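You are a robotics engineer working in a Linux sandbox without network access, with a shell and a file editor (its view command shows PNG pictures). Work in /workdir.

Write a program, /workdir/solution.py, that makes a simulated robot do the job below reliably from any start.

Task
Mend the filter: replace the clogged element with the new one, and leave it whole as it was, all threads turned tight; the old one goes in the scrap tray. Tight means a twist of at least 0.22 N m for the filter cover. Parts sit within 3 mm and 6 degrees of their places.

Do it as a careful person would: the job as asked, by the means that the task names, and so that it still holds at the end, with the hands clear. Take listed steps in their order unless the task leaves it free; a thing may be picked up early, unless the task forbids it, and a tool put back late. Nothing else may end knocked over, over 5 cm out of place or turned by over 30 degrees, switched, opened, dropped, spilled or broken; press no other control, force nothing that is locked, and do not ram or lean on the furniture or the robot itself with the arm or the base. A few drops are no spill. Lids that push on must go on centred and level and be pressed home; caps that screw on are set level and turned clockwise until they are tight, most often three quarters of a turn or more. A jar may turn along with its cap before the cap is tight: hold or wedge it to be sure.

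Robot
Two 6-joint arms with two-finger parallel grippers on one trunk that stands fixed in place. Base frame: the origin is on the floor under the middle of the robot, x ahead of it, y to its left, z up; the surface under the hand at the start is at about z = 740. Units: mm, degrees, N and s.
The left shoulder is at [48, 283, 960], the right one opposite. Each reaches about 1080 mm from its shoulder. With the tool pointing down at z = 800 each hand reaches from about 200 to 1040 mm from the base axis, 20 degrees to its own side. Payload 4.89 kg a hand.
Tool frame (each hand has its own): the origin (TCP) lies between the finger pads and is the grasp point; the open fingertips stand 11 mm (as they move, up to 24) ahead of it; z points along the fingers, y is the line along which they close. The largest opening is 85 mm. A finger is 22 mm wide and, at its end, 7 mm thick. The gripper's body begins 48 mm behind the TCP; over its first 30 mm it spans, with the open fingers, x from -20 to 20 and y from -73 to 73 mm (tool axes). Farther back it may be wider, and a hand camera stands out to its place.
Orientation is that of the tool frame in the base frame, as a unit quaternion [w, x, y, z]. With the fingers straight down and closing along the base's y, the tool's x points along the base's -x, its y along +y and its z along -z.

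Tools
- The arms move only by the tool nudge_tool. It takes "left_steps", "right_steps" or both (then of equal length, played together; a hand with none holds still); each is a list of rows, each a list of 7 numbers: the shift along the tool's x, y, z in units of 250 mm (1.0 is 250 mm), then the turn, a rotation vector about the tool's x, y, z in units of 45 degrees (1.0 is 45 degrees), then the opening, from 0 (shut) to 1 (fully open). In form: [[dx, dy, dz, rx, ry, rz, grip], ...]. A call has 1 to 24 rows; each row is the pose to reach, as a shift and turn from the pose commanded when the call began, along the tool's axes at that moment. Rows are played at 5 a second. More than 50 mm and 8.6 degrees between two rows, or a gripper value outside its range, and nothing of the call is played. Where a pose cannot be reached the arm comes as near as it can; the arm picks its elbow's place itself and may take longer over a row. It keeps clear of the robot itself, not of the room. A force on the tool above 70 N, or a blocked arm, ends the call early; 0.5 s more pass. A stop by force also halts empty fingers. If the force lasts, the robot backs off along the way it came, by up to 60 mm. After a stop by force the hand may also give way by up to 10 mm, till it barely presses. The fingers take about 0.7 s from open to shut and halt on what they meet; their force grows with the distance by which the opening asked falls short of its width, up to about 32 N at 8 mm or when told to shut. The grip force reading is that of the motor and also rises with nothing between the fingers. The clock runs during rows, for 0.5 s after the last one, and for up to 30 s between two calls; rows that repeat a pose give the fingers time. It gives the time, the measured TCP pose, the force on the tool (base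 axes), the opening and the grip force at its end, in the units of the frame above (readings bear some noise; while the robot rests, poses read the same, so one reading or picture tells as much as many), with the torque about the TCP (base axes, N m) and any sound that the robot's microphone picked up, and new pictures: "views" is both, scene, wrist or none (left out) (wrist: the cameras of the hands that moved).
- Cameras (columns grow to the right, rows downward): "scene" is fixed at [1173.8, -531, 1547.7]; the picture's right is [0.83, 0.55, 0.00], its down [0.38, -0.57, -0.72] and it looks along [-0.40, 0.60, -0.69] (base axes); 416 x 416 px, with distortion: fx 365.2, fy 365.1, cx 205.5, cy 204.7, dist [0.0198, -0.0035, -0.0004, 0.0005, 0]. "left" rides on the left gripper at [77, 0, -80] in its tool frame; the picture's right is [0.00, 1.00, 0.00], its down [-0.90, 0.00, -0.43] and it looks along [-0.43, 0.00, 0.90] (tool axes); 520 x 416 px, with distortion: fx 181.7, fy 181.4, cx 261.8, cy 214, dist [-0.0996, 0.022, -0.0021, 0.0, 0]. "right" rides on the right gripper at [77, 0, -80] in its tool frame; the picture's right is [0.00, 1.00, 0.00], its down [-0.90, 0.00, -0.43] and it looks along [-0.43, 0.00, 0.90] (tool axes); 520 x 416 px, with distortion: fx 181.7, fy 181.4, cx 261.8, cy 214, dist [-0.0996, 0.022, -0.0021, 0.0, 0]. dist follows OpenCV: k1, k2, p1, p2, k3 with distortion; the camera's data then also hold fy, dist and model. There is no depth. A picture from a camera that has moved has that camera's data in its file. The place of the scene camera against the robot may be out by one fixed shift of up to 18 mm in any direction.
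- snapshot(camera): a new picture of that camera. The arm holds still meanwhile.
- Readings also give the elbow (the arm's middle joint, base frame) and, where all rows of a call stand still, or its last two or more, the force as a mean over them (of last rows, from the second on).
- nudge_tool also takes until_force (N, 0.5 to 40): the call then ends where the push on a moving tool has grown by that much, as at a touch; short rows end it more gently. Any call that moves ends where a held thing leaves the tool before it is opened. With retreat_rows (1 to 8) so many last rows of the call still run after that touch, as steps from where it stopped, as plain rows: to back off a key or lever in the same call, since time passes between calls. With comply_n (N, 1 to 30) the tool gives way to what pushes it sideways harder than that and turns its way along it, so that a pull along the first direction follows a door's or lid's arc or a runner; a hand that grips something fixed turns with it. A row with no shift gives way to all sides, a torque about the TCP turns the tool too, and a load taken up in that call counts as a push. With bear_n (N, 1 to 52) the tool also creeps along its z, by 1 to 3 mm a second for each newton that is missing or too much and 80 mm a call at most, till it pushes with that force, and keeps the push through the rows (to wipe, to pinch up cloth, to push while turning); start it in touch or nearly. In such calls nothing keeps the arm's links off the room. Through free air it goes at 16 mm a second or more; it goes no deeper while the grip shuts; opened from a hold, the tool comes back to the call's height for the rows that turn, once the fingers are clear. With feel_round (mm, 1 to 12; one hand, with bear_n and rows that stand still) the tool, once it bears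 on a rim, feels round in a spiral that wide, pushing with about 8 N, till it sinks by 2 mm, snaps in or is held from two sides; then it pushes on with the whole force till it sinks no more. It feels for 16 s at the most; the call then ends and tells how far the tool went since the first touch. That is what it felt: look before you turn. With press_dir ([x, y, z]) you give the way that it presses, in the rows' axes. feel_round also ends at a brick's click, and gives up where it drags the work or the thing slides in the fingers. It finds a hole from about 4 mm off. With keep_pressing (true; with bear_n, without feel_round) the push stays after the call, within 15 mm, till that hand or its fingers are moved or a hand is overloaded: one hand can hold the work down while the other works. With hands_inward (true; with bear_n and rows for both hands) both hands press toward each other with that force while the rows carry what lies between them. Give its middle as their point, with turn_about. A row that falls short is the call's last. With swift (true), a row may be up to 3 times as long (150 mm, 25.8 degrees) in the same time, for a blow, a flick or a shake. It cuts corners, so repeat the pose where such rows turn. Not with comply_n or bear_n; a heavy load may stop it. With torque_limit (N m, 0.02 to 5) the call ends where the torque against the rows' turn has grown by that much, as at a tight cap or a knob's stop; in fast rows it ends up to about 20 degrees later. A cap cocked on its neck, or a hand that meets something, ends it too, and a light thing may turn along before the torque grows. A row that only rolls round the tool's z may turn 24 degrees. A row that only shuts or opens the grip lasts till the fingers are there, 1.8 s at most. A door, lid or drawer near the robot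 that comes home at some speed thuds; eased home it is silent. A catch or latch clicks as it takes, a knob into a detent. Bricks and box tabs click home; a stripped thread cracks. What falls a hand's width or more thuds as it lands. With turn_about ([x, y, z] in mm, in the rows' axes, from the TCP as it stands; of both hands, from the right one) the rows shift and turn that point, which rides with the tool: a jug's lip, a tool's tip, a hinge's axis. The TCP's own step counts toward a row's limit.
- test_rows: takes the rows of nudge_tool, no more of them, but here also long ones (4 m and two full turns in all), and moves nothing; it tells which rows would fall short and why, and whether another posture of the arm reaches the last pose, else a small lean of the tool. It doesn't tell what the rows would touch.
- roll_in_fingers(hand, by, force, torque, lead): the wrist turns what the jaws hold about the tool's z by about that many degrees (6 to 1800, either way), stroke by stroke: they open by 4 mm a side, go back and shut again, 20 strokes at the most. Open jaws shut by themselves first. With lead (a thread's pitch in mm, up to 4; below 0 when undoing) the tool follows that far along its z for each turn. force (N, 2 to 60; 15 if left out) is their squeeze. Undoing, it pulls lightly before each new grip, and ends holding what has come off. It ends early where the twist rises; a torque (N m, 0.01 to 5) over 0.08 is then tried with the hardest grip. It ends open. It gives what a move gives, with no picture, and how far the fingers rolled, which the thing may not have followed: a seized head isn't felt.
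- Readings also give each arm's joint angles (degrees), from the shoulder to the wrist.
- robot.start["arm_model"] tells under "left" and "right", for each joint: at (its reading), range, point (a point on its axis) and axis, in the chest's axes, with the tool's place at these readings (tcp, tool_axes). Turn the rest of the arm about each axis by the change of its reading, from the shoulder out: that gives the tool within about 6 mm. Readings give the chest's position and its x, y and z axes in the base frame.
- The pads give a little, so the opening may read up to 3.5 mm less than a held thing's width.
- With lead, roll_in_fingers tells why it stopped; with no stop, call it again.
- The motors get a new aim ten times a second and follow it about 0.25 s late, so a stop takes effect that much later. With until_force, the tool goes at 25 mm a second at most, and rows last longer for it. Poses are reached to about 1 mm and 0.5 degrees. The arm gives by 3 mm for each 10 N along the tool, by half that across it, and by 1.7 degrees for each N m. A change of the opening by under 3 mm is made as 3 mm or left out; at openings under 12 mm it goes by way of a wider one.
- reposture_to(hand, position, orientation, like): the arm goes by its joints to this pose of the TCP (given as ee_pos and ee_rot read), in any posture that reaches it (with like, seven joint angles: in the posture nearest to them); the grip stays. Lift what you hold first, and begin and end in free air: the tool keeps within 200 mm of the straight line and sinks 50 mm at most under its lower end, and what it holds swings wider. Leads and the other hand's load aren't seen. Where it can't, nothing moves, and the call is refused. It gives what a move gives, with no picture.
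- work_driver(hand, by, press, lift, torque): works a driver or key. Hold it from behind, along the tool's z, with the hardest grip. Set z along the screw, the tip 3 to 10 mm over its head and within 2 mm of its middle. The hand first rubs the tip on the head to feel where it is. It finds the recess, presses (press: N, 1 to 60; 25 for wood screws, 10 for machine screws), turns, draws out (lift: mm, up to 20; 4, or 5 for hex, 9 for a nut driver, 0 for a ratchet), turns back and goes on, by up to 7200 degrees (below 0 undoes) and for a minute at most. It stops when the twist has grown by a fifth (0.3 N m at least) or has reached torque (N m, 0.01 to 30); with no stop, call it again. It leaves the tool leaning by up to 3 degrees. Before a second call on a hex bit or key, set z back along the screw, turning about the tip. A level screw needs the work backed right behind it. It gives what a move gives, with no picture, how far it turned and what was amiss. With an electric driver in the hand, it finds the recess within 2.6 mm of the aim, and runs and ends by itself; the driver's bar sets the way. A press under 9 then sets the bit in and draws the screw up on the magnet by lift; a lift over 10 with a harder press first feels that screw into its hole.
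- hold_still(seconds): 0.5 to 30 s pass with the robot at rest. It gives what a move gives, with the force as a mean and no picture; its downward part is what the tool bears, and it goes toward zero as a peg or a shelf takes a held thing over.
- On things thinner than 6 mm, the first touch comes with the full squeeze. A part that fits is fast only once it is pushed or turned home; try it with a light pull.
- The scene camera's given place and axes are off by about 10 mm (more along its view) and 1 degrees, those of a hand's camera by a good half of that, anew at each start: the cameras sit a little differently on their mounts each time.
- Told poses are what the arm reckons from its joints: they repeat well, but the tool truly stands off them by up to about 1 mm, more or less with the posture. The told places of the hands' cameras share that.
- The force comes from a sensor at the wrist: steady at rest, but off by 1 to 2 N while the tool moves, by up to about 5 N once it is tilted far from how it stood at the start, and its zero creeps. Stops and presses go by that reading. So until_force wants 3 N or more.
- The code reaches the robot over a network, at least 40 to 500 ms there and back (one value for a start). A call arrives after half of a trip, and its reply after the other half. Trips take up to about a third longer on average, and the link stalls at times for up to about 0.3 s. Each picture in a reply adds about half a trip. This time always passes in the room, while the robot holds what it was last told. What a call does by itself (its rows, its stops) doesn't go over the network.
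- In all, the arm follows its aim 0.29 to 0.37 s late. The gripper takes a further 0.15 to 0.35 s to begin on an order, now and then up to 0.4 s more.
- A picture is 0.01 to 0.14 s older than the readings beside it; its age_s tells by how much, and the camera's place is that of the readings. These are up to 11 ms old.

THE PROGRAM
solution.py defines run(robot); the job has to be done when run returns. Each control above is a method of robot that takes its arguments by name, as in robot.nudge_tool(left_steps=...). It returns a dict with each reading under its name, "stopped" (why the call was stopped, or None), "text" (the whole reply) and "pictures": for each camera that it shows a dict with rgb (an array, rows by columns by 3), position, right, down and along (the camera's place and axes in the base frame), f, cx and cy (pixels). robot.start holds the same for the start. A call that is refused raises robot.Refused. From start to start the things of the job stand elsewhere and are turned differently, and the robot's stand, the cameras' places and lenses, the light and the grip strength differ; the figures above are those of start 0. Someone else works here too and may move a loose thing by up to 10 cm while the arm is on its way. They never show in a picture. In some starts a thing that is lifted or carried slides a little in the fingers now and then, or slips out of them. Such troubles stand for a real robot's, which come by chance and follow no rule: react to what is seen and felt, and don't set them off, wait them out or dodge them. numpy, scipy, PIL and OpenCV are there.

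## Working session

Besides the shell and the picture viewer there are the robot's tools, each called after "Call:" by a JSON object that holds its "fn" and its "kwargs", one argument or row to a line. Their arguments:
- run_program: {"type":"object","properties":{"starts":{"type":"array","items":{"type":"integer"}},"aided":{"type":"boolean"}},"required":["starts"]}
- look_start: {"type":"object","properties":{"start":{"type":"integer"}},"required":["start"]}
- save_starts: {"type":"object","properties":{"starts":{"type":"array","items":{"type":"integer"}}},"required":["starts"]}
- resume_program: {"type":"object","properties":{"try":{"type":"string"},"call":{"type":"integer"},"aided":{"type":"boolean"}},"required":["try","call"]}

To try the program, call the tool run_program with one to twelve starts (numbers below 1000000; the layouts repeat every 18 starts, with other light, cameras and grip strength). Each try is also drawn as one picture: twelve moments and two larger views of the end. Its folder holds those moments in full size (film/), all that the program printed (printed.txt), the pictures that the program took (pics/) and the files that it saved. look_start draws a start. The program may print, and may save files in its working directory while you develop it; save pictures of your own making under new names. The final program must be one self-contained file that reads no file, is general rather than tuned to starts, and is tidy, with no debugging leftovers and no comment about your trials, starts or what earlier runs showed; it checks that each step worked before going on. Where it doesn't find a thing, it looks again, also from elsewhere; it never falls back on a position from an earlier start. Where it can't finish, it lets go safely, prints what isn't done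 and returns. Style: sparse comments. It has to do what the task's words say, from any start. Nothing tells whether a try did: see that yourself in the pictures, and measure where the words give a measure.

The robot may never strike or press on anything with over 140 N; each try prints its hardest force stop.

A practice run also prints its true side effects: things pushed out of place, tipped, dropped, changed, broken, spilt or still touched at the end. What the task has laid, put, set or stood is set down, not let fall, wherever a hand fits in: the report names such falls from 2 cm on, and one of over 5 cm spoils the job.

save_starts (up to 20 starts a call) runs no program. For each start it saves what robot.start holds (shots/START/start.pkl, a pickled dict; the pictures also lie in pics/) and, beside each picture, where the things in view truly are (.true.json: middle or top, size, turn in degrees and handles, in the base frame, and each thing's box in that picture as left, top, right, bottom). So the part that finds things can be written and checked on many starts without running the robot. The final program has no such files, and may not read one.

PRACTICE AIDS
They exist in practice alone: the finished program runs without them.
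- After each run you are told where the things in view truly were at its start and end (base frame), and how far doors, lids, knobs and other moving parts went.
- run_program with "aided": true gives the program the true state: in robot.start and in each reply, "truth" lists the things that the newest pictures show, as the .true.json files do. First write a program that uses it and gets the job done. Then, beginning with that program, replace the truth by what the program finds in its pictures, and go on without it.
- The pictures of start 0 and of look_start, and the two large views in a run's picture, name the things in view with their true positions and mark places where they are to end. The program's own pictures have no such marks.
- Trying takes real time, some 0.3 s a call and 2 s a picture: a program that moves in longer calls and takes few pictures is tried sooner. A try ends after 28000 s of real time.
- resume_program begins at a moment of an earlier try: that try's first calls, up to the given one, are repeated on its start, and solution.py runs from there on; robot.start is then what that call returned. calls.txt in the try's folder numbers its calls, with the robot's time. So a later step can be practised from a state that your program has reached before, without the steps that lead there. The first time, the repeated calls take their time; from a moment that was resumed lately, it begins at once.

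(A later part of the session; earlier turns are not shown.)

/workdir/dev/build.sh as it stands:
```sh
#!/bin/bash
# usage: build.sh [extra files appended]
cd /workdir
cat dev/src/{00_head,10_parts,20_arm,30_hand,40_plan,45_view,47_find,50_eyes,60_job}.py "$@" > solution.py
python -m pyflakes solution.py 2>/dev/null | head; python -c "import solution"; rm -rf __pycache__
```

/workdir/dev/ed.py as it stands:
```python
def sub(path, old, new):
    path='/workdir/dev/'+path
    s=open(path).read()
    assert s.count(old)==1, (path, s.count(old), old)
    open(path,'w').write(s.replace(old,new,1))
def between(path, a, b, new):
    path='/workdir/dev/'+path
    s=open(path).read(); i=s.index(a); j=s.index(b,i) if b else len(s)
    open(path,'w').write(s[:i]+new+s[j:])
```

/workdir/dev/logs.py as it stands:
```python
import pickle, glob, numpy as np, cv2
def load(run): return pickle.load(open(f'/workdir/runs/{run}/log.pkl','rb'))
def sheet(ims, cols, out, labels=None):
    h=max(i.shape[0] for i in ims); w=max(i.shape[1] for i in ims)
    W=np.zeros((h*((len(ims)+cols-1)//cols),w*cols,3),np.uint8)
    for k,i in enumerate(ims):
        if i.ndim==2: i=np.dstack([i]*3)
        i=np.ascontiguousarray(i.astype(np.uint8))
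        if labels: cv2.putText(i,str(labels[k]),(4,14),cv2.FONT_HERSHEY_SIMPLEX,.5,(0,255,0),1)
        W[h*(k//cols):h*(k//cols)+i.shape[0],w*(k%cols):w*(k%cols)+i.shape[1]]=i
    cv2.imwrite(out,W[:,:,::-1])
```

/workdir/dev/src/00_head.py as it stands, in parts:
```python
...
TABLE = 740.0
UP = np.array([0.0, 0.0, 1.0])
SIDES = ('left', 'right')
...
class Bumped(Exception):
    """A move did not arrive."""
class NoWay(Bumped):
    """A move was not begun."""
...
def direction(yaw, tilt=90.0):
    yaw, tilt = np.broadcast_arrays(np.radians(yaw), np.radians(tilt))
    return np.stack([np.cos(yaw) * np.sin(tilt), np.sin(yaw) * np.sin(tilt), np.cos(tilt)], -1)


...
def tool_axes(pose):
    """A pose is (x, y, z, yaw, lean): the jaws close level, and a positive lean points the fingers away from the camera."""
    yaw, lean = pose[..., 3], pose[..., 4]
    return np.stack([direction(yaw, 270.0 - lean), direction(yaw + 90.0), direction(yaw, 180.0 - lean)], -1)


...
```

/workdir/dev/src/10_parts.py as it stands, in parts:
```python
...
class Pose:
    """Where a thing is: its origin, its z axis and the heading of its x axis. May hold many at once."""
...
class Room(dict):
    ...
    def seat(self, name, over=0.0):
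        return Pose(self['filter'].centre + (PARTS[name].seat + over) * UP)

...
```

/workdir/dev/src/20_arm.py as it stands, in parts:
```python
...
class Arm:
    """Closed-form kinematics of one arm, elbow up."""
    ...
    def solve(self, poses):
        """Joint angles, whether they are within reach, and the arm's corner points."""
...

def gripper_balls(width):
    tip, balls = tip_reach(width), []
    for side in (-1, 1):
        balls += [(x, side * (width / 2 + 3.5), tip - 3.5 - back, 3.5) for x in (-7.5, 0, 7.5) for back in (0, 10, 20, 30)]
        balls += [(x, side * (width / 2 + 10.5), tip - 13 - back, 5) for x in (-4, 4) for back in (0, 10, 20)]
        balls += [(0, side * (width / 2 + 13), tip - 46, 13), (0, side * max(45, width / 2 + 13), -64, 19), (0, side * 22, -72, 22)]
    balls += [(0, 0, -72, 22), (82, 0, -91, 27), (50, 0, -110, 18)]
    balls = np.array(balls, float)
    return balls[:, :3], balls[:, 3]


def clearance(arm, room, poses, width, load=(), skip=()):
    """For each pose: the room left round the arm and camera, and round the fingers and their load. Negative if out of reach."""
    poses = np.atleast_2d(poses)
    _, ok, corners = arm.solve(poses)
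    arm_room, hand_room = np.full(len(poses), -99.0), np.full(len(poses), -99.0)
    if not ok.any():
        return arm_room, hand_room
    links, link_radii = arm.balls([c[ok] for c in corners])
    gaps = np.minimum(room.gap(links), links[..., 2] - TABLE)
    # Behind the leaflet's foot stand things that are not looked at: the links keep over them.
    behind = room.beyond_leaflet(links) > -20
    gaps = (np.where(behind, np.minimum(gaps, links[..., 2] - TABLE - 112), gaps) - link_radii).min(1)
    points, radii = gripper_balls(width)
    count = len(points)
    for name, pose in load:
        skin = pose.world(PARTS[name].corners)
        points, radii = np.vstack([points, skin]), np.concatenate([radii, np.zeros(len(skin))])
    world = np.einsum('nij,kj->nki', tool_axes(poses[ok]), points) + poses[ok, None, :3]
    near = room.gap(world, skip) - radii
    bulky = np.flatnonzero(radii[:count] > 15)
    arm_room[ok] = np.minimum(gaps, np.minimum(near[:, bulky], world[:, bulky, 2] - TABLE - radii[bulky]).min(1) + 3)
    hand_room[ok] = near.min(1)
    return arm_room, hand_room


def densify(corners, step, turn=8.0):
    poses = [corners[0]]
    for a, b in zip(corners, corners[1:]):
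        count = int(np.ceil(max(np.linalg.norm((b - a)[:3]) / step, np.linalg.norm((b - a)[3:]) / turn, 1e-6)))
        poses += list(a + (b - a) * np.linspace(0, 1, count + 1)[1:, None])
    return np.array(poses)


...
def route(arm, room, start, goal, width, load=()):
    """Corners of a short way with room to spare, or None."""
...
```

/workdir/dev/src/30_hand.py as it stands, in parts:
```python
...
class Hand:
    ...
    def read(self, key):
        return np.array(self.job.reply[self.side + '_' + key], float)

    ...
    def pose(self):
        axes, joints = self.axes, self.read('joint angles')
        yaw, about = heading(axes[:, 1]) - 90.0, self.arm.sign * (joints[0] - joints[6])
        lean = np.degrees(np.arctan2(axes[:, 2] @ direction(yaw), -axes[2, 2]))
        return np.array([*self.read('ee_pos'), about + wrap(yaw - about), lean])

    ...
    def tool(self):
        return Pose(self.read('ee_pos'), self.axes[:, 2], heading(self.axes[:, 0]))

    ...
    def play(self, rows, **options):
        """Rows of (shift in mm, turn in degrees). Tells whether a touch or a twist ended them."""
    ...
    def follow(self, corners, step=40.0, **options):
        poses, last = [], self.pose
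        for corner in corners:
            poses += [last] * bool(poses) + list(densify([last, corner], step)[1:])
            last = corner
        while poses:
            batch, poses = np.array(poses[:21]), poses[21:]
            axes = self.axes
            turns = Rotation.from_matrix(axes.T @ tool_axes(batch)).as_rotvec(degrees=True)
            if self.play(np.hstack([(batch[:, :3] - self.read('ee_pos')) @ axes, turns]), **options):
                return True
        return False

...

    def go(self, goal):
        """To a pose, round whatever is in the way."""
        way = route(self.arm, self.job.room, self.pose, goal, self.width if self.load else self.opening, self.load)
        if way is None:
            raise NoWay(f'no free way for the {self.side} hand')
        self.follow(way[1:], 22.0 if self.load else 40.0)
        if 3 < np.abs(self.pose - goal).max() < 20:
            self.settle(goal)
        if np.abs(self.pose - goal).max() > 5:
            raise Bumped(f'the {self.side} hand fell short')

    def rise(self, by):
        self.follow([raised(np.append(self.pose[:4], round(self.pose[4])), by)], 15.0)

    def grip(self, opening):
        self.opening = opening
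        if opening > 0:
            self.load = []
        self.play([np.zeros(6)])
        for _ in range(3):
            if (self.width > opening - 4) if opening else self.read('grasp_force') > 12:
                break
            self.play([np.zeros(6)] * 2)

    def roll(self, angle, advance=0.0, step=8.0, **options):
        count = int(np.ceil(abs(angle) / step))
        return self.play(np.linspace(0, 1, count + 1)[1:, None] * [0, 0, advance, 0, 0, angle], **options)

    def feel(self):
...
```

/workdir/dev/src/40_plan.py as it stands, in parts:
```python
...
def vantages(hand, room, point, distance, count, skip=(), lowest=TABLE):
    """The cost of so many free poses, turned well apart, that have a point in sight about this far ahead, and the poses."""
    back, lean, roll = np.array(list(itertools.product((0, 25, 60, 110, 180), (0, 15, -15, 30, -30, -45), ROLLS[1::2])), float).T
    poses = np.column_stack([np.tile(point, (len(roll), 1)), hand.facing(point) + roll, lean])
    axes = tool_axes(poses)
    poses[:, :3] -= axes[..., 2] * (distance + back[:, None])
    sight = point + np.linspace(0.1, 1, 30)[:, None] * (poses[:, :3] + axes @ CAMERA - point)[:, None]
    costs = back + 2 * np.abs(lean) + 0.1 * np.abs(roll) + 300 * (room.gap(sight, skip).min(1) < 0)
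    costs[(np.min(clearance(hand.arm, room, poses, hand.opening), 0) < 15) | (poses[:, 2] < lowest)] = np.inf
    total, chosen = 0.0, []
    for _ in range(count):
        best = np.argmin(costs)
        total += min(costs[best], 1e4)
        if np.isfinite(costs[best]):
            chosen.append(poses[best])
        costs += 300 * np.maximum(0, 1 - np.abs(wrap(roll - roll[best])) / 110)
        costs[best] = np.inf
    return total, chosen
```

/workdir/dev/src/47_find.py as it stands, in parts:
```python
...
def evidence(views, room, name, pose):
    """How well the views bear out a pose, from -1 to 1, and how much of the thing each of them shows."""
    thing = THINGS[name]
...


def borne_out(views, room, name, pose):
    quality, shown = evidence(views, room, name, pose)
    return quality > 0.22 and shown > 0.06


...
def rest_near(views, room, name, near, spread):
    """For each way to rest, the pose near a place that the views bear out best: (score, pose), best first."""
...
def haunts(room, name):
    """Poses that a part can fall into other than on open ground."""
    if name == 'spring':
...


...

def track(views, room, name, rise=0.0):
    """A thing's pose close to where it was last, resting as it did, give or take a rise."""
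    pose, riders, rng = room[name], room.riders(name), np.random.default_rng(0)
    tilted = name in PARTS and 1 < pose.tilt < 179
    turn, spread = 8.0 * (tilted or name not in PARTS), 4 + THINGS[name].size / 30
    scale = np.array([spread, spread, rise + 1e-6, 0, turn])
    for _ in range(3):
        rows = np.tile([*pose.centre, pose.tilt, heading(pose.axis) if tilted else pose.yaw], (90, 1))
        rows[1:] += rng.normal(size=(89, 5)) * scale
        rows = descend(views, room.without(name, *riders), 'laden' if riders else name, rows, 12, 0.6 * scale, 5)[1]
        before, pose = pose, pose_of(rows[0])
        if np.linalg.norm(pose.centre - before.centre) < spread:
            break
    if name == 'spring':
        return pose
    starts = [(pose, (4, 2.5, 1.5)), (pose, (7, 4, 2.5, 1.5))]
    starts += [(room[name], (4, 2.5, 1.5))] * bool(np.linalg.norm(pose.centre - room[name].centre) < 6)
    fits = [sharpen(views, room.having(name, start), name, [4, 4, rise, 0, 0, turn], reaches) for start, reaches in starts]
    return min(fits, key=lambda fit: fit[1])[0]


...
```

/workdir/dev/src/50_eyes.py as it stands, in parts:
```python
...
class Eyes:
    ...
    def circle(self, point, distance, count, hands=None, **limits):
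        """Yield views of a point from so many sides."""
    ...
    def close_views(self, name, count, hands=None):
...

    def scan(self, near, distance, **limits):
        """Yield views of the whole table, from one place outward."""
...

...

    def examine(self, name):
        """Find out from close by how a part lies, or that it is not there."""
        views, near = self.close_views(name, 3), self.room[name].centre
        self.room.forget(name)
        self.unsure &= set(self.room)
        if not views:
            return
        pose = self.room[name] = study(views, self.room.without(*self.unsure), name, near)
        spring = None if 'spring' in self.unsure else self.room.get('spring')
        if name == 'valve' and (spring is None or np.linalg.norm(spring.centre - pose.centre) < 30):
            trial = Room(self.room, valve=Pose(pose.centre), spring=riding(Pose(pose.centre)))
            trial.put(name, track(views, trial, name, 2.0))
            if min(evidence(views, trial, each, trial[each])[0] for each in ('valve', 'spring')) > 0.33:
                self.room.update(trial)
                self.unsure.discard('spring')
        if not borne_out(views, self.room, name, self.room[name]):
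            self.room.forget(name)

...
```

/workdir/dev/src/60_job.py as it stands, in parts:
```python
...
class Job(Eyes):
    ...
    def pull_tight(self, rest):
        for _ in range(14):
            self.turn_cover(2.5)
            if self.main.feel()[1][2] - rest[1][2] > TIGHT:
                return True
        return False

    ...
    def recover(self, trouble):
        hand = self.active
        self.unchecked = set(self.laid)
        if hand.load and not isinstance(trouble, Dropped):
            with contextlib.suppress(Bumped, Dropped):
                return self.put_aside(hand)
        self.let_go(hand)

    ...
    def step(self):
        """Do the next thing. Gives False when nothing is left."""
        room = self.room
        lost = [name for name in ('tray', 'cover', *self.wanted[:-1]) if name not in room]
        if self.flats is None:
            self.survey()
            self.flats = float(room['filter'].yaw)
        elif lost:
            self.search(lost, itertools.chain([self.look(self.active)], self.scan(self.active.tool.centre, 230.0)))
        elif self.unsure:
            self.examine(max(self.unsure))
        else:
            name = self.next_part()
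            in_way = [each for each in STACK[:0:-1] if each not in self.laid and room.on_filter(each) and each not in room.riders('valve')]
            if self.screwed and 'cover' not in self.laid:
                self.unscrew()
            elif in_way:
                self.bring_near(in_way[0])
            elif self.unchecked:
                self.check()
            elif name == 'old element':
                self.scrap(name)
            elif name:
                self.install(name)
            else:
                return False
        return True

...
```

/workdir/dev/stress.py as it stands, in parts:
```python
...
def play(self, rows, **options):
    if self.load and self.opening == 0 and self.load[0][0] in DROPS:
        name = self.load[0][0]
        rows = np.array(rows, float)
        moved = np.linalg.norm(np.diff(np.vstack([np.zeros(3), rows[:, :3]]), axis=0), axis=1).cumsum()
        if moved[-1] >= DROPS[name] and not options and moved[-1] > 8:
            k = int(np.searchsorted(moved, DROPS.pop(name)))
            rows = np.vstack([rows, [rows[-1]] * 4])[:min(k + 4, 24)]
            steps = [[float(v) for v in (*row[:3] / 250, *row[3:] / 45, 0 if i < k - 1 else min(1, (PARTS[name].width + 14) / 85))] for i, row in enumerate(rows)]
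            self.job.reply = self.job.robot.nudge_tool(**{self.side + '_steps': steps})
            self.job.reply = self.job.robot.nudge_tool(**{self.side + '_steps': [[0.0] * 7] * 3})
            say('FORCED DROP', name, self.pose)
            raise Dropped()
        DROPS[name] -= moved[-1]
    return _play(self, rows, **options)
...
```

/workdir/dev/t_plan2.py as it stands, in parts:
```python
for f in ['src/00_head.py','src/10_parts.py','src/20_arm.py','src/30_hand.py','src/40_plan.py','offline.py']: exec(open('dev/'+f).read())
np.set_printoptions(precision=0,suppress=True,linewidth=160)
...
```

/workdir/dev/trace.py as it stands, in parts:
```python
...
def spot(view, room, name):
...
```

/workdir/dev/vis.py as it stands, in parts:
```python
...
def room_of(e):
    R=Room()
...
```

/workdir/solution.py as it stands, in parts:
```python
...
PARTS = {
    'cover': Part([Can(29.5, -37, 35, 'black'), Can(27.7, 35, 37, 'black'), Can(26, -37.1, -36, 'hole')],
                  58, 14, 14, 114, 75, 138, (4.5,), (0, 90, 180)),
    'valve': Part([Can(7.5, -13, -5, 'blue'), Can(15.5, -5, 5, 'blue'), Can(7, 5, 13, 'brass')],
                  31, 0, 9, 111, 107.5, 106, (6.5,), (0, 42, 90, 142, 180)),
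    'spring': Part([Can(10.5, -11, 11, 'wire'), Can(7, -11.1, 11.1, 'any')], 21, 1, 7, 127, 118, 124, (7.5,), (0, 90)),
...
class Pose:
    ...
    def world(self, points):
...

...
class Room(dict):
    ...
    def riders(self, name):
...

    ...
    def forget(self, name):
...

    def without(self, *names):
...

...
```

View /tmp/a.png

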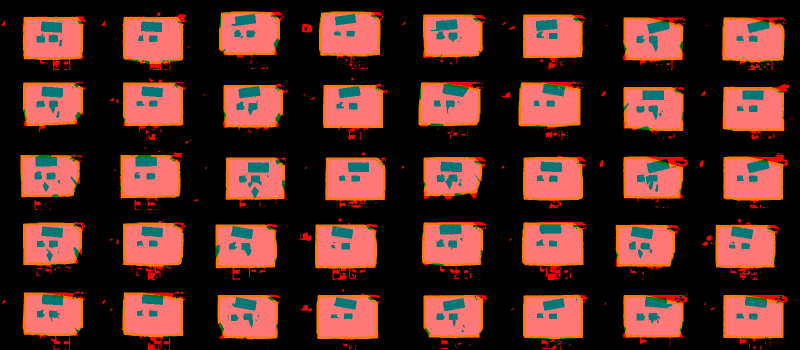

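Call:
{"fn": "run_program", "kwargs": {
  "starts": [6,7,8,9,10,11],
  "aided": true
}}

```text
start 6: the program ran to its end; ended at 716 s after 393 calls; force stops 0; side effects: none; picture: runs/024_start6/film.png
truly, at the start (base frame, mm): new element middle [666.0, 224.0, 780.0], turned -142.0 degrees; filter cover middle [770.0, 60.0, 848.0], turned 90.0 degrees; scrap tray top [760.0, -190.0, 744.0], turned 92.0 degrees; leaflet middle [477.0, 13.0, 873.0], turned 91.0 degrees; wipes carton middle [430.0, 530.0, 795.0], turned 84.0 degrees; scrap tray middle [760.0, -190.0, 756.0], turned 92.0 degrees
truly, at the end (base frame, mm): filter cover middle [770.0, 60.0, 848.0], turned -70.0 degrees; clogged element middle [760.0, -190.0, 784.0], turned 93.0 degrees; scrap tray top [760.0, -190.0, 744.0], turned 92.0 degrees; wipes carton middle [430.0, 530.0, 795.0], turned 84.0 degrees
{'cover': 102.50701375898996}
pics 48 cpu 25 [' Dropped  [717.3  46.9 945.1 -15.9   0. ]']

start 7: the program ran to its end; ended at 882 s after 438 calls; force stops 0; side effects: none; picture: runs/024_start7/film.png
truly, at the start (base frame, mm): new element middle [896.0, 22.0, 780.0], turned -92.0 degrees; filter cover middle [820.0, -90.0, 848.0], turned 90.0 degrees; scrap tray top [810.0, -340.0, 744.0], turned 92.0 degrees; leaflet middle [551.0, -158.0, 873.0], turned 81.0 degrees; wipes carton middle [480.0, 380.0, 795.0], turned 84.0 degrees; scrap tray middle [810.0, -340.0, 756.0], turned 92.0 degrees
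truly, at the end (base frame, mm): filter cover middle [820.0, -90.0, 848.0], turned 39.0 degrees; clogged element middle [806.0, -336.0, 784.0], turned 87.0 degrees; scrap tray top [810.0, -340.0, 744.0], turned 92.0 degrees; wipes carton middle [480.0, 380.0, 795.0], turned 84.0 degrees; leaflet middle [551.0, -158.0, 873.0], turned 81.0 degrees
{'cover': 251.95666015897658}
pics 61 cpu 37 [' Dropped  [789.3  89.6 842.2  26.3  -0.1]', ' Changed  [893.5  20.3 857.2  19.5   9.9]', ' Changed  [779.2 199.2 847.7  52.8 -60. ]']

start 8: the program ran to its end; ended at 705 s after 429 calls; force stops 0; side effects: none; picture: runs/024_start8/film.png
truly, at the start (base frame, mm): new element middle [768.0, 177.0, 780.0], turned -173.0 degrees; filter cover middle [770.0, 60.0, 848.0], turned 90.0 degrees; scrap tray top [760.0, -190.0, 744.0], turned 92.0 degrees; leaflet middle [489.0, 46.0, 873.0], turned 87.0 degrees; wipes carton middle [430.0, 530.0, 795.0], turned 84.0 degrees; scrap tray middle [760.0, -190.0, 756.0], turned 92.0 degrees
truly, at the end (base frame, mm): filter cover middle [770.0, 60.0, 848.0], turned 167.0 degrees; clogged element middle [759.0, -186.0, 784.0], turned 88.0 degrees; scrap tray top [760.0, -190.0, 744.0], turned 92.0 degrees; wipes carton middle [430.0, 530.0, 795.0], turned 84.0 degrees
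{'cover': 241.9332503490779}
pics 53 cpu 27 [' Dropped  [650.4  29.6 840.3 -22.5   0.1]']

start 9: the program ran to its end; ended at 1290 s after 563 calls; force stops 0; side effects: none; picture: runs/024_start9/film.png
truly, at the start (base frame, mm): new element middle [804.0, 163.0, 780.0], turned 162.0 degrees; filter cover middle [820.0, -40.0, 848.0], turned 90.0 degrees; scrap tray top [810.0, -290.0, 744.0], turned 92.0 degrees; leaflet middle [567.0, -87.0, 873.0], turned 80.0 degrees; wipes carton middle [480.0, 430.0, 795.0], turned 84.0 degrees; scrap tray middle [810.0, -290.0, 756.0], turned 92.0 degrees
truly, at the end (base frame, mm): new element middle [820.0, -40.0, 806.0], turned 146.0 degrees; bypass valve middle [819.0, -40.0, 851.0], turned 75.0 degrees; hold-down spring middle [819.0, -40.0, 867.0], turned 75.0 degrees; filter cover middle [820.0, -40.0, 848.0], turned -128.0 degrees; clogged element middle [810.0, -291.0, 784.0], turned 88.0 degrees; scrap tray top [810.0, -290.0, 744.0], turned 92.0 degrees; wipes carton middle [480.0, 430.0, 795.0], turned 84.0 degrees
{'cover': 692.3304688589078}
pics 79 cpu 125 [' Dropped  [828.4 -48.5 955.1  14.7   0.2]']

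start 10: the program ran to its end; ended at 367 s after 205 calls; force stops 7, the hardest at 425 N; side effects: rf cover is still touched; picture: runs/024_start10/film.png
truly, at the start (base frame, mm): new element middle [998.0, 264.0, 780.0], turned 110.0 degrees; filter cover middle [820.0, 60.0, 848.0], turned 90.0 degrees; scrap tray top [810.0, -190.0, 744.0], turned 92.0 degrees; leaflet middle [582.0, 72.0, 873.0], turned 101.0 degrees; scrap tray middle [810.0, -190.0, 756.0], turned 92.0 degrees; wipes carton middle [480.0, 530.0, 795.0], turned 84.0 degrees
truly, at the end (base frame, mm): new element middle [998.0, 264.0, 780.0], turned 110.0 degrees; filter cover middle [820.0, 60.0, 854.0], turned -144.0 degrees; scrap tray top [810.0, -190.0, 744.0], turned 92.0 degrees; leaflet middle [649.0, -42.0, 873.0], turned 88.0 degrees; scrap tray middle [810.0, -190.0, 756.0], turned 92.0 degrees
{'cover': 645.591713106065}
Not done (a move was refused (row 1 steps farther than a row can; nothing moved)). Not in place: the old element, the new element, the valve, the spring, the cover.
pics 21 cpu 11 [' Dropped  [819.8  59.6 930.9 -16.    0.2]', ' Bumped stopped in row 1 (left hand): the force on the tool ', ' Bumped stopped in row 1 (left hand): the force on the tool ', ' Bumped stopped in row 1 (left hand): the arm was blocked (h', ' Bumped the left hand fell short [885.7  59.8 874.1 -46.1  1', ' Bumped stopped in row 17 (left hand): the force on the tool', ' Bumped the left hand fell short [897.1  62.  854.6  75.2 -1', ' Bumped stopped in row 1 (left hand): the force on the tool ']

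start 11: the program ran to its end; ended at 739 s after 408 calls; force stops 0; side effects: none; picture: runs/024_start11/film.png
truly, at the start (base frame, mm): new element middle [833.0, 176.0, 780.0], turned 69.0 degrees; filter cover middle [820.0, 60.0, 848.0], turned 90.0 degrees; scrap tray top [810.0, -190.0, 744.0], turned 92.0 degrees; leaflet middle [538.0, 114.0, 873.0], turned 84.0 degrees; wipes carton middle [480.0, 530.0, 795.0], turned 84.0 degrees
truly, at the end (base frame, mm): filter cover middle [820.0, 60.0, 848.0], turned 36.0 degrees; clogged element middle [805.0, -190.0, 784.0], turned 89.0 degrees; scrap tray top [810.0, -190.0, 744.0], turned 92.0 degrees; wipes carton middle [480.0, 530.0, 795.0], turned 84.0 degrees
{'cover': 353.97178522715683}
pics 51 cpu 28 [' Dropped  [701.6  60.7 890.9 -18.9  -0.2]', ' Changed  [697.2  61.3 848.8 -33.5   0.4]']
```

```bash
cd /workdir && sed -n '/bring_near cover/,$p' runs/024_start10/trace.txt | cut -c1-260 | head -70; grep -n 'stopped' runs/024_start10/calls.txt | cut -c1-250 | head -12
```

```text
  224 bring_near cover
  224   take cover left pick [820.5  59.7 873.3 -16.2   0. ] place [820.5 239.7 796.4  -3.5   0. ] tilt 0.0 cost 93
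  230     look #12 left [820.5  59.8 939.4 -15.7   0.1]
  230       confirm cover: cover: [819.9  59.8 854. ] t0 off [-0.1 -0.2 -0. ] true t0 q 0.68 0.90
  242       look #13 left [819.8  59.6 873.3 -15.9  -0. ]
  242       note_grip cover: held [-0.  -0.2 19.3] pitch -0.0 w 59.8 true [-0.1  0.4 19.3] t0
  245     !! Dropped  [819.8  59.6 930.9 -16.    0.2]
  245 recover 
  245   let_go 
  250 look #14 left [819.6  59.6 945.9 -15.9   0.2]
  250 search ['cover']
  250   spot cover: [893.7  40.4 769.5] t90 h74 off [ 73.7 -19.6 -84.5] true t0 0.98 0.79
  250   examine cover
  256     !! Bumped stopped in row 1 (left hand): the force on the tool passed its limit at 292 N (the readings are from after the stop); the commanded pose is now the measured one [895.2  51.  867.8  73.  -16. ]
  256 recover stopped in row 1 (left hand): the force on the tool passed its limit at 292 N (the readings are from after the stop); the commanded pose is now the measured one
  256   let_go 
  259 examine cover
  261   !! Bumped stopped in row 1 (left hand): the force on the tool passed its limit at 112 N (the readings are from after the stop); the commanded pose is now the measured one [889.1  60.  866.   74.1 -14.9]
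  261 recover stopped in row 1 (left hand): the force on the tool passed its limit at 112 N (the readings are from after the stop); the commanded pose is now the measured one
  261   let_go 
  264 examine cover
  266   look #15 left [898.1  54.5 852.3  73.8 -15. ]
  272   look #16 left [883.5  50.7 851.9 -45.7  15. ]
  280   !! Bumped stopped in row 1 (left hand): the arm was blocked (hand on something outside); the commanded pose is now the measured one [ 887.4   34.2  866.  -166.2  -16. ]
  280 recover stopped in row 1 (left hand): the arm was blocked (hand on something outside); the commanded pose is now the measured one
  280   let_go 
  283 examine cover
  288   look #17 left [ 880.7   37.2  855.1 -166.3  -14.7]
  293   !! Bumped the left hand fell short [885.7  59.8 874.1 -46.1  17.6]
  293 recover the left hand fell short
  293   let_go 
  295 examine cover
  304   look #18 left [ 880.7   37.1  855.6 -166.1  -14.8]
  308   !! Bumped stopped in row 17 (left hand): the force on the tool passed its limit at 74 N (the readings are from after the stop); the commanded pose is now the measured one [885.7  65.4 874.2 -49.7  17.4]
  308 recover stopped in row 17 (left hand): the force on the tool passed its limit at 74 N (the readings are from after the stop); the commanded pose is now the measured one
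  308   let_go 
  310 examine cover
  316   look #19 left [ 881.2   37.2  854.9 -166.2  -14.6]
  322   look #20 left [883.6  50.1 853.7 -45.5  15.3]
  329   !! Bumped the left hand fell short [897.1  62.  854.6  75.2 -13.4]
  329 recover the left hand fell short
  329   let_go 
  332 examine cover
  335   !! Bumped stopped in row 1 (left hand): the force on the tool passed its limit at 301 N (the readings are from after the stop); the commanded pose is now the measured one [877.4  84.3 802.6  74.5 -14.7]
  335 recover stopped in row 1 (left hand): the force on the tool passed its limit at 301 N (the readings are from after the stop); the commanded pose is now the measured one
  335   let_go 
  338 examine cover
  341   !! Bumped stopped in row 1 (left hand): the force on the tool passed its limit at 425 N (the readings are from after the stop); the commanded pose is now the measured one [880.2  78.7 824.2  75.2 -14.3]
  341 recover stopped in row 1 (left hand): the force on the tool passed its limit at 425 N (the readings are from after the stop); the commanded pose is now the measured one
  341   let_go 
  345 examine cover
  349   !! Bumped stopped in row 1 (left hand): the force on the tool passed its limit at 332 N (the readings are from after the stop); the commanded pose is now the measured one [884.5  73.3 857.4  74.8 -15. ]
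  349 recover stopped in row 1 (left hand): the force on the tool passed its limit at 332 N (the readings are from after the stop); the commanded pose is now the measured one
  349   let_go 
  351 examine cover
  356   !! Bumped stopped in row 1 (left hand): the force on the tool passed its limit at 322 N (the readings are from after the stop); the commanded pose is now the measured one [876.9  67.3 844.8  75.4 -14.8]
  356 recover stopped in row 1 (left hand): the force on the tool passed its limit at 322 N (the readings are from after the stop); the commanded pose is now the measured one
  356   let_go 
  358 examine cover
  364   !! Failed a move was refused (row 1 steps farther than a row can; nothing moved) [911.2  68.4 846.9  92.  -20.3]
```

View /workdir/runs/024_start10/film.png

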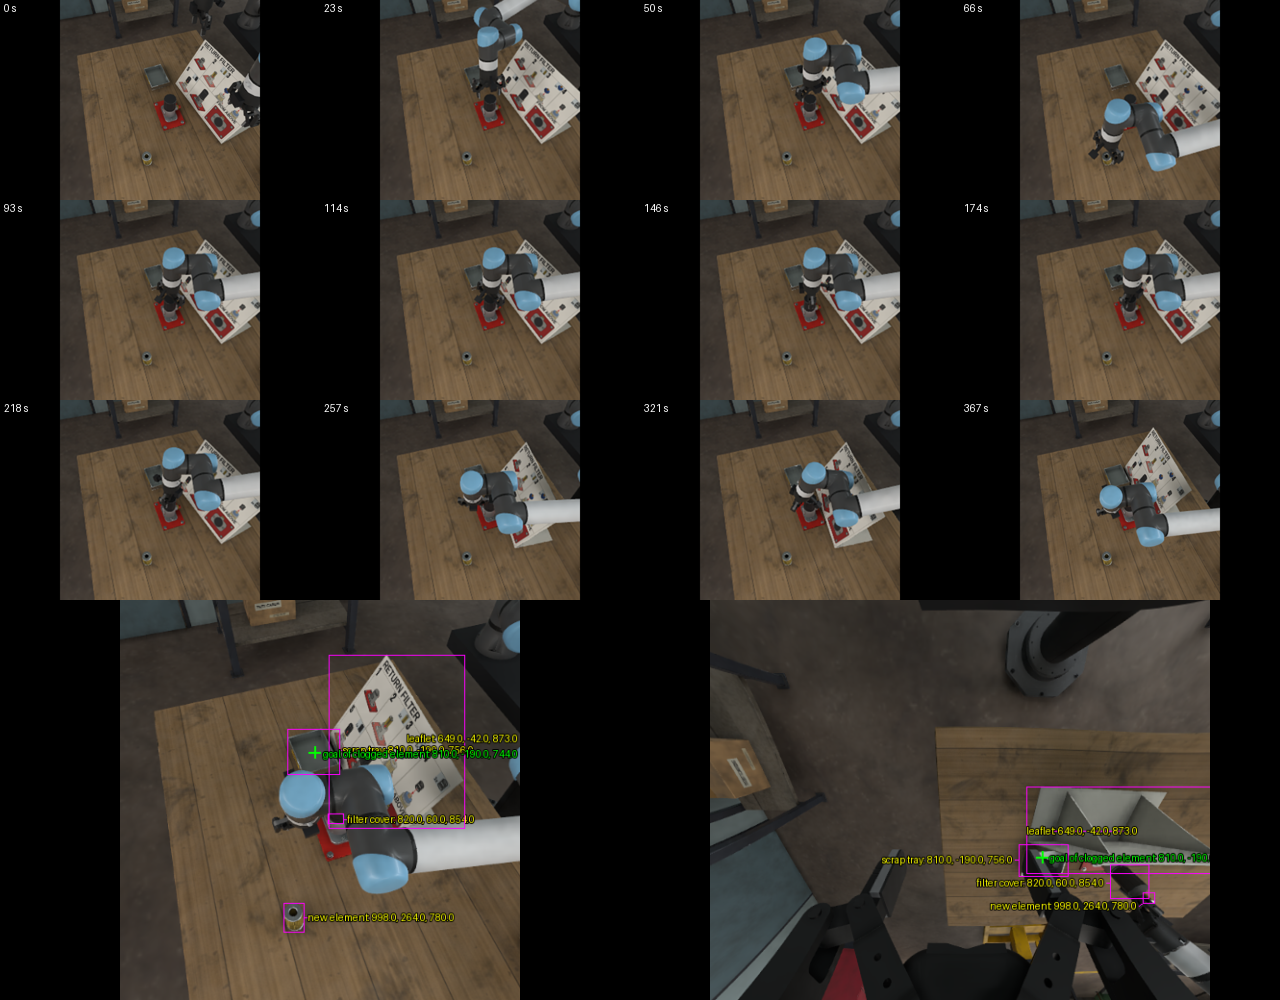

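```bash
cd /workdir && grep -n '' runs/024_start10/calls.txt | awk -F: '$1>=128 && $1<=140' | cut -c1-220; head -30 runs/024_start10/trace.txt | cut -c1-200 | grep -v 'grip_cover\|turn_cover'; cat > /tmp/a.py <<'EOF'
exec(open('/workdir/dev/vis.py').read())
D=load('024_start10')
arm=Arm(D['start'],'left')
for i in (11,12,13,14,15,16,17,18,19,20):
    e=D['log'][i]; t=e['truth'].get('leaflet'); print(i,e['t'],t and (t['centre'],t['yaw']), e['reply']['left_joint angles'])
R=room_of(D['log'][14]); print(R['leaflet'].centre,R['leaflet'].yaw)
for p in ([898.1,54.5,852.3,73.8,-15],[883.5,50.7,851.9,-45.7,15],[880.7,37.2,855.1,-166.3,-14.7]):
    print(clearance(arm,R,np.array(p),85), arm.solve(np.array([p]))[0])
sheet([D['log'][i]['pic']['rgb'] for i in (14,15,16)],3,'/tmp/a.png')
EOF
python /tmp/a.py
```

```text
128:128 249.9 s snapshot
129:129 254.1 s nudge_tool
130:130 255.0 s nudge_tool
131:131 255.7 s nudge_tool
132:132 257.3 s hold_still
133:133 258.8 s nudge_tool
134:134 260.3 s nudge_tool
135:135 261.4 s nudge_tool
136:136 262.4 s hold_still
137:137 263.8 s nudge_tool
138:138 265.4 s nudge_tool
139:139 266.5 s hold_still
140:140 266.6 s snapshot
    2 survey 
    2   search ['leaflet', 'filter']
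    8     look #0 left [ 721.4   89.6 1121.6  -16.2   15. ]
    8     spot leaflet: [685.9  66.3 740. ] t0 0.83 0.63
    8     spot filter: [825.2  57.5 740. ] t0 0.78 0.93
    8   calibrate 
   17     look #1 right [ 784.5   39.1 1053.5   23.3   14.9]
   24     look #2 right [824.9  51.5 913.6 -96.4 -15.3]
   30     look #3 right [817.6  54.  914.1  23.5  14.7]
   35     look #4 right [819.   62.4 914.1 143.3 -15.2]
   35     right mount [-1.2 -7.5 -8.8 -0.2 -0.1  0.3] yaw 89.8 cover: [819.9  59.8 848. ] t0 off [-0.1 -0.2  0. ] true t0 leaflet [685.9  66.3 740. ] 96
   35   calibrate 
   46     look #5 left [ 821.    61.6 1057.9  -15.7   -0.4]
   51     look #6 left [821.   59.3 915.  103.5  -0.4]
   56     look #7 left [819.5  59.9 914.9 -15.9   0.1]
   61     look #8 left [ 819.5   59.9  914.8 -136.2   -0.1]
   61     left mount [-1.1 -1.3 -3.9  0.2  0.2  0. ] yaw 90.0 cover: [820.5  59.7 848. ] t0 off [ 0.5 -0.3  0. ] true t0 leaflet [685.9  66.3 740. ] 96
   61   search ['tray']
   61     spot tray none 
   61     spot tray: [ 808.4 -185.6  740. ] t0 off [ -1.6   4.4 -16. ] true t0 0.77 0.73
   61   search ['new element']
   61     spot new element none 
   61     spot new element: [1003.3  266.4  780.1] t0 off [5.3 2.4 0.1] true t0 0.80 0.65
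   61     examine new element
   67       look #9 left [ 997.6  261.9  848.6 -151.5  -14.9]
   75       look #10 left [994.7 266.6 849.4  -1.4  15.5]
   81       look #11 left [995.5 279.3 847.  118.8 -29.8]
   81       new element: [999.2 263.5 780.1] t0 off [ 1.2 -0.5  0.1] true t0
   81   leaflet [676.8  88.5 740. ] 100 true [676.7  90.4 873. ]101.0 tray: [ 808.4 -185.6  740. ] t0 true None tNone
   81 unscrew 
11 80.8 None [-6.5, 66.6, 0.0, 37.0, 115.7, 62.5, 115.3]
12 230.2 ([582.0, 72.0, 873.0], 101.0) [16.2, 53.2, 0.0, 41.8, 95.0, 90.0, 0.4]
13 241.7 ([582.0, 72.0, 873.0], 101.0) [16.2, 55.1, 0.0, 47.9, 103.0, 90.0, 0.4]
14 249.8 ([582.0, 72.0, 873.0], 101.0) [16.2, 52.7, 0.0, 41.6, 94.5, 90.0, 0.3]
15 266.5 ([649.0, 77.0, 873.0], 84.0) [11.2, 73.0, 0.0, 16.3, 88.0, 75.1, 84.7]
16 272.2 ([649.0, 77.0, 873.0], 84.0) [13.5, 58.6, 0.0, 48.9, 120.2, 82.0, -31.4]
17 288.1 ([649.0, 77.0, 873.0], 84.0) [18.7, 61.0, 0.0, 43.5, 116.9, 98.2, -148.5]
18 303.5 ([649.0, 77.0, 873.0], 84.0) [18.7, 61.0, 0.0, 43.5, 117.0, 98.1, -148.3]
19 316.2 ([649.0, 77.0, 873.0], 84.0) [18.7, 61.3, 0.0, 43.0, 116.3, 98.2, -148.4]
20 321.9 ([649.0, 77.0, 873.0], 84.0) [13.4, 58.4, 0.0, 49.1, 120.4, 81.8, -31.1]
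[676.83  88.5  740.  ] 100.08736327289756
(array([29.99]), array([6.06])) [[11.15 73.1  16.18 87.93 75.06 84.77]]
(array([28.94]), array([20.99])) [[ 13.46  58.56  48.96 120.29  82.06 -31.36]]
(array([33.92]), array([25.01])) [[  18.58   60.87   43.8   117.18   97.79 -148.57]]
```

View /tmp/a.png

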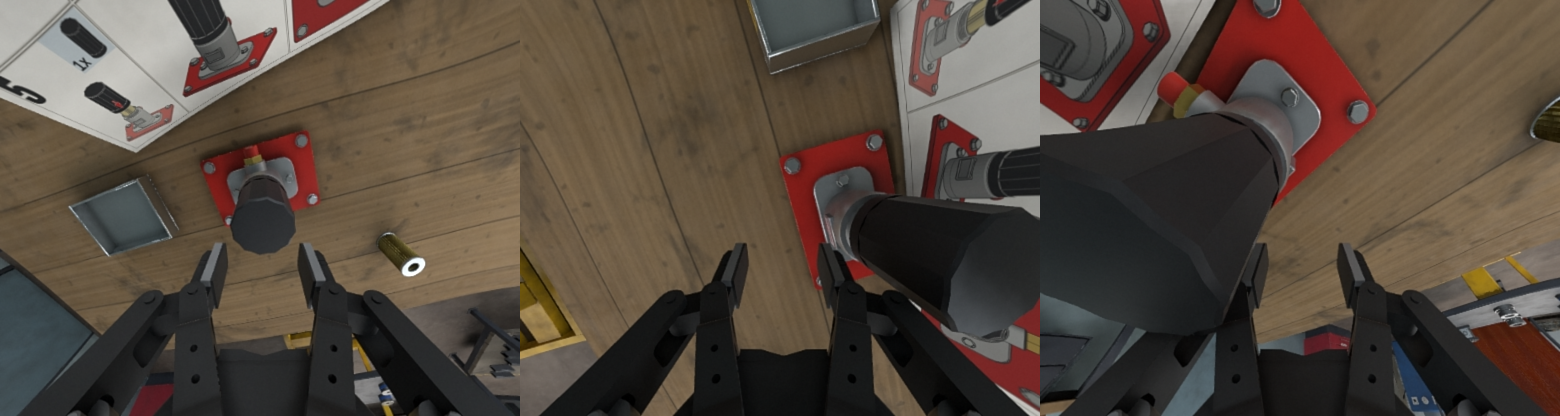

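```bash
cd /workdir && cat > dev/e8.py <<'EOF'


def run(robot):
    np.set_printoptions(precision=1, suppress=True, linewidth=200)
    import pickle
    D = pickle.load(open('/workdir/runs/024_start10/log.pkl', 'rb')) if 0 else None
    job = Job(robot); hand = job.hands[0]; hand.opening = hand.width
    R = job.room
    R['filter'] = Pose([820.5, 59.7, 740], UP, 90.); R['leaflet'] = Pose([676.8, 88.5, 740], UP, 100.09); R['tray'] = Pose([808.4, -185.6, 740], UP, 92.)
    for n in ('old element', 'valve', 'spring'): R[n] = R.seat(n)
    R['cover'] = Pose([893.7, 40.4, 769.5], direction(74.))
    goal = np.array([898.1, 54.5, 852.3, 73.8, -15])
    way = route(hand.arm, R, hand.pose, goal, hand.opening); print(way)
    for p in densify(way, 10., 8.)[1:]:
        hit = hand.follow([p], 5., until_force=15)
        T = {t['name']: t for t in robot.snapshot(camera='scene')['truth']}
        print(hand.pose, hand.read('joint angles')[[1, 3]], hand.read('wrist_force'), np.ravel(clearance(hand.arm, R, p, 76.)), T['leaflet']['centre'], T['leaflet']['yaw'])
        if hit: break
EOF
dev/build.sh dev/e8.py
```

```text
(no output)
```

Call:
{"fn": "resume_program", "kwargs": {
  "try": "024_start10",
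  "call": 128,
  "aided": true
}}

```text
start 10: the program ran to its end; ended at 271 s after 30 calls; force stops 0; side effects: rf cover is still touched; picture: runs/025_start10/film.png
truly, at the start (base frame, mm): new element middle [998.0, 264.0, 780.0], turned 110.0 degrees; filter cover middle [820.0, 60.0, 848.0], turned 90.0 degrees; scrap tray top [810.0, -190.0, 744.0], turned 92.0 degrees; leaflet middle [582.0, 72.0, 873.0], turned 101.0 degrees; scrap tray middle [810.0, -190.0, 756.0], turned 92.0 degrees; wipes carton middle [480.0, 530.0, 795.0], turned 84.0 degrees
truly, at the end (base frame, mm): new element middle [998.0, 264.0, 780.0], turned 110.0 degrees; filter cover middle [820.0, 60.0, 854.0], turned -106.0 degrees; scrap tray top [810.0, -190.0, 744.0], turned 92.0 degrees; scrap tray middle [810.0, -190.0, 756.0], turned 92.0 degrees; leaflet middle [582.0, 72.0, 873.0], turned 101.0 degrees
[[819.5  59.6 946.  -15.9   0.2]
 [889.7  83.1 870.6  71.6  -0. ]
 [898.1  54.5 852.3  73.8 -15. ]]
[825.6  61.9 938.9  -8.   -0.2] [54.2 39.8] [ 0.3 -0.5 -0.4] [53.9 54.5] [582.0, 72.0, 873.0] 101.0
[832.8  64.  932.6   0.1   0.2] [55.1 39.2] [0.  0.1 0.2] [53.9 47.9] [582.0, 72.0, 873.0] 101.0
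[838.7  65.3 925.3   7.9   0.2] [56.3 38. ] [0.4 0.3 0.3] [53.9 43.4] [582.0, 72.0, 873.0] 101.0
[845.3  68.4 918.   15.7   0.2] [57.4 36.8] [ 0.1 -0.1  0.2] [53.9 41.6] [582.0, 72.0, 873.0] 101.0
[851.2  70.7 912.1  23.9   0.1] [58.7 35.3] [ 0.4 -0.2 -0.1] [53.9 39. ] [582.0, 72.0, 873.0] 101.0
[857.2  72.7 905.1  32.2   0.1] [60.  33.8] [ 0.4 -0.1  0.5] [53.9 34.6] [582.0, 72.0, 873.0] 101.0
[864.8  74.6 897.8  39.5   0. ] [61.7 31.5] [0.3 0.2 0.4] [53.9 30.8] [582.0, 72.0, 873.0] 101.0
[870.8  77.  890.9  47.8   0. ] [63.1 29.7] [ 0.5 -0.1  0.2] [53.9 28. ] [582.0, 72.0, 873.0] 101.0
[876.9  78.1 884.5  55.5   0.1] [64.6 27.6] [0.6 0.1 0.4] [53.9 26.6] [582.0, 72.0, 873.0] 101.0
[883.1  81.3 877.9  64.    0.2] [65.5 27. ] [ 0.8 -0.3  0.2] [53.9 23.2] [582.0, 72.0, 873.0] 101.0
[889.1  82.7 869.8  71.3   0.1] [67.8 23.4] [ 0.1  0.4 -0.2] [50.1 21.6] [582.0, 72.0, 873.0] 101.0
[892.2  75.7 866.5  72.2  -4. ] [69.4 20.7] [1.  0.3 0.4] [45.3 15.9] [582.0, 72.0, 873.0] 101.0
[893.7  71.1 863.7  72.4  -7.6] [70.5 18.9] [3.7 3.3 5.1] [35.7 12. ] [582.0, 72.0, 873.0] 101.0
[896.2  65.7 862.9  72.7 -11.7] [72.7 15. ] [ 9.4  9.2 14.5] [36.   9.9] [582.0, 72.0, 873.0] 101.0
[896.2  62.7 862.6  72.6 -14.1] [73.5 13.4] [1.6 0.6 2.3] [31.6  7.4] [582.0, 72.0, 873.0] 101.0
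```

```bash
cd /workdir/dev && python - <<'EOF'
from ed import *
sub('src/00_head.py', "UP = np.array", "LOW = TABLE + 165.0    # nothing on the table but the leaflet stands higher\nUP = np.array")
sub('src/20_arm.py', "def gripper_balls(width):", "def hand_balls(width, load):")
sub('src/20_arm.py', """    balls = np.array(balls, float)
""", """    balls += [(*corner, 0) for name, pose in load for corner in pose.world(PARTS[name].corners)]
    balls = np.array(balls, float)
""")
between('src/20_arm.py', "    points, radii = gripper_balls(width)", "    world = np.einsum", "    points, radii = hand_balls(width, load)\n")
sub('src/20_arm.py', "radii[:count] > 15", "radii > 15")
between('src/30_hand.py', "            if self.play(np.hstack([(batch", "        return False", '''            rows = np.hstack([(batch[:, :3] - self.read('ee_pos')) @ axes, turns])
            lead_in = np.linspace(0, 1, 2 + int(np.linalg.norm(turns[0]) / 8.5))[1:-1, None] * rows[0]
            if self.play(np.vstack([lead_in, rows])[:24], **options):
                return True
''')
between('src/30_hand.py', "    def go(self, goal):", "    def rise(self", '''    def go(self, goal):
        """To a pose, round whatever is in the way. Down among the things it goes slowly and stops at a touch."""
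        width = self.width if self.load else self.opening
        way = route(self.arm, self.job.room, self.pose, goal, width, self.load)
        if way is None:
            raise NoWay(f'no free way for the {self.side} hand')
        (points, radii), stretches = hand_balls(width, self.load), []
        for a, b in zip(way, way[1:]):
            poses = densify([a, b], 8.0)[1:]
            rising = b[2] - a[2] > 3 * np.linalg.norm(np.delete(b - a, 2))
            low = ((poses[:, 2:3] + tool_axes(poses)[:, 2] @ points.T - radii).min(1) < LOW) & ~rising
            stretches += [(low[i], poses[i]) for i in np.flatnonzero(np.append(np.diff(low), True))]
        for low, group in itertools.groupby(stretches, lambda stretch: stretch[0]):
            corners = [corner for _, corner in group]
            if low:
                self.creep(corners)
            else:
                self.follow(corners, 22.0 if self.load else 40.0)
        if 3 < np.abs(self.pose - goal).max() < 20:
            self.creep([goal])
        if np.abs(self.pose - goal).max() > 5:
            raise Bumped(f'the {self.side} hand fell short')

    def creep(self, corners):
        if self.follow(corners, 8.0, until_force=10):
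            raise Bumped(f'the {self.side} hand met something')

''')
sub('src/40_plan.py', """    costs[(np.min(clearance""", """    costs += 5 * np.maximum(0, 30 - hand.arm.solve(poses)[0][:, 2])
    costs[(np.min(clearance""")
sub('src/47_find.py', "def track(views", '''def merit(views, room, name, pose):
    quality, shown = evidence(views, room, name, pose)
    return quality + 4 * min(shown, 0.15)


def locate(views, room, name, near):
    """The likeliest pose of a part by several views from afar. A single view can mistake how far off it is."""
    places = [near] + [pose.centre for pose in (spot(view, room, name) for view in views) if pose is not None]
    poses = [rest_near(views, room, name, place, 6 + 0.3 * PARTS[name].size)[0][1] for place in places]
    return max(poses + haunts(room, name), key=lambda pose: merit(views, room, name, pose))


def track(views''')
sub('src/47_find.py', """        quality, shown = evidence(views, room, name, pose)
        found.append((quality - miss + min(shown, 0.15) * 4, pose))
""", """        found.append((merit(views, room, name, pose) - miss, pose))
""")
between('src/50_eyes.py', "    def examine(self, name):", "        pose = self.room[name] = study", '''    def examine(self, name):
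        """Find out how a part lies, or that it is not there: first from a safe height, then from close by."""
        near = self.room[name].centre
        views = list(self.circle(near, 130.0, 2, skip=(name, *self.room.riders(name)), lowest=LOW + 30))
        self.room.forget(name)
        self.unsure &= set(self.room)
        if views:
            self.room[name] = locate(views, self.room.without(*self.unsure), name, near)
            self.unsure.add(name)
            views, near = self.close_views(name, 3), self.room[name].centre
            self.unsure.discard(name)
        if not views:
            return self.room.forget(name)
''')
sub('src/60_job.py', "self.scan(self.active.tool.centre, 230.0)", "self.scan(self.active.tool.centre, 230.0, lowest=LOW + 30)")
sub('src/60_job.py', """        self.unchecked = set(self.laid)
""", """        self.unchecked = set(self.laid)
        while self.unsure:
            self.room.forget(self.unsure.pop())
""")
sub('stress.py', "not options and", "options.get('until_force', 10) == 10 and")
EOF
cd ..; dev/build.sh dev/trace.py; sed -n '/def examine/,/def confirm/p' solution.py
```

```text
    def examine(self, name):
        """Find out how a part lies, or that it is not there: first from a safe height, then from close by."""
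        near = self.room[name].centre
        views = list(self.circle(near, 130.0, 2, skip=(name, *self.room.riders(name)), lowest=LOW + 30))
        self.room.forget(name)
        self.unsure &= set(self.room)
        if views:
            self.room[name] = locate(views, self.room.without(*self.unsure), name, near)
            self.unsure.add(name)
            views, near = self.close_views(name, 3), self.room[name].centre
            self.unsure.discard(name)
        if not views:
            return self.room.forget(name)
        pose = self.room[name] = study(views, self.room.without(*self.unsure), name, near)
        spring = None if 'spring' in self.unsure else self.room.get('spring')
        if name == 'valve' and (spring is None or np.linalg.norm(spring.centre - pose.centre) < 30):
            trial = Room(self.room, valve=Pose(pose.centre), spring=riding(Pose(pose.centre)))
            trial.put(name, track(views, trial, name, 2.0))
            if min(evidence(views, trial, each, trial[each])[0] for each in ('valve', 'spring')) > 0.33:
                self.room.update(trial)
                self.unsure.discard('spring')
        if not borne_out(views, self.room, name, self.room[name]):
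            self.room.forget(name)

    def confirm(self, views, name, rise=0.0):
```

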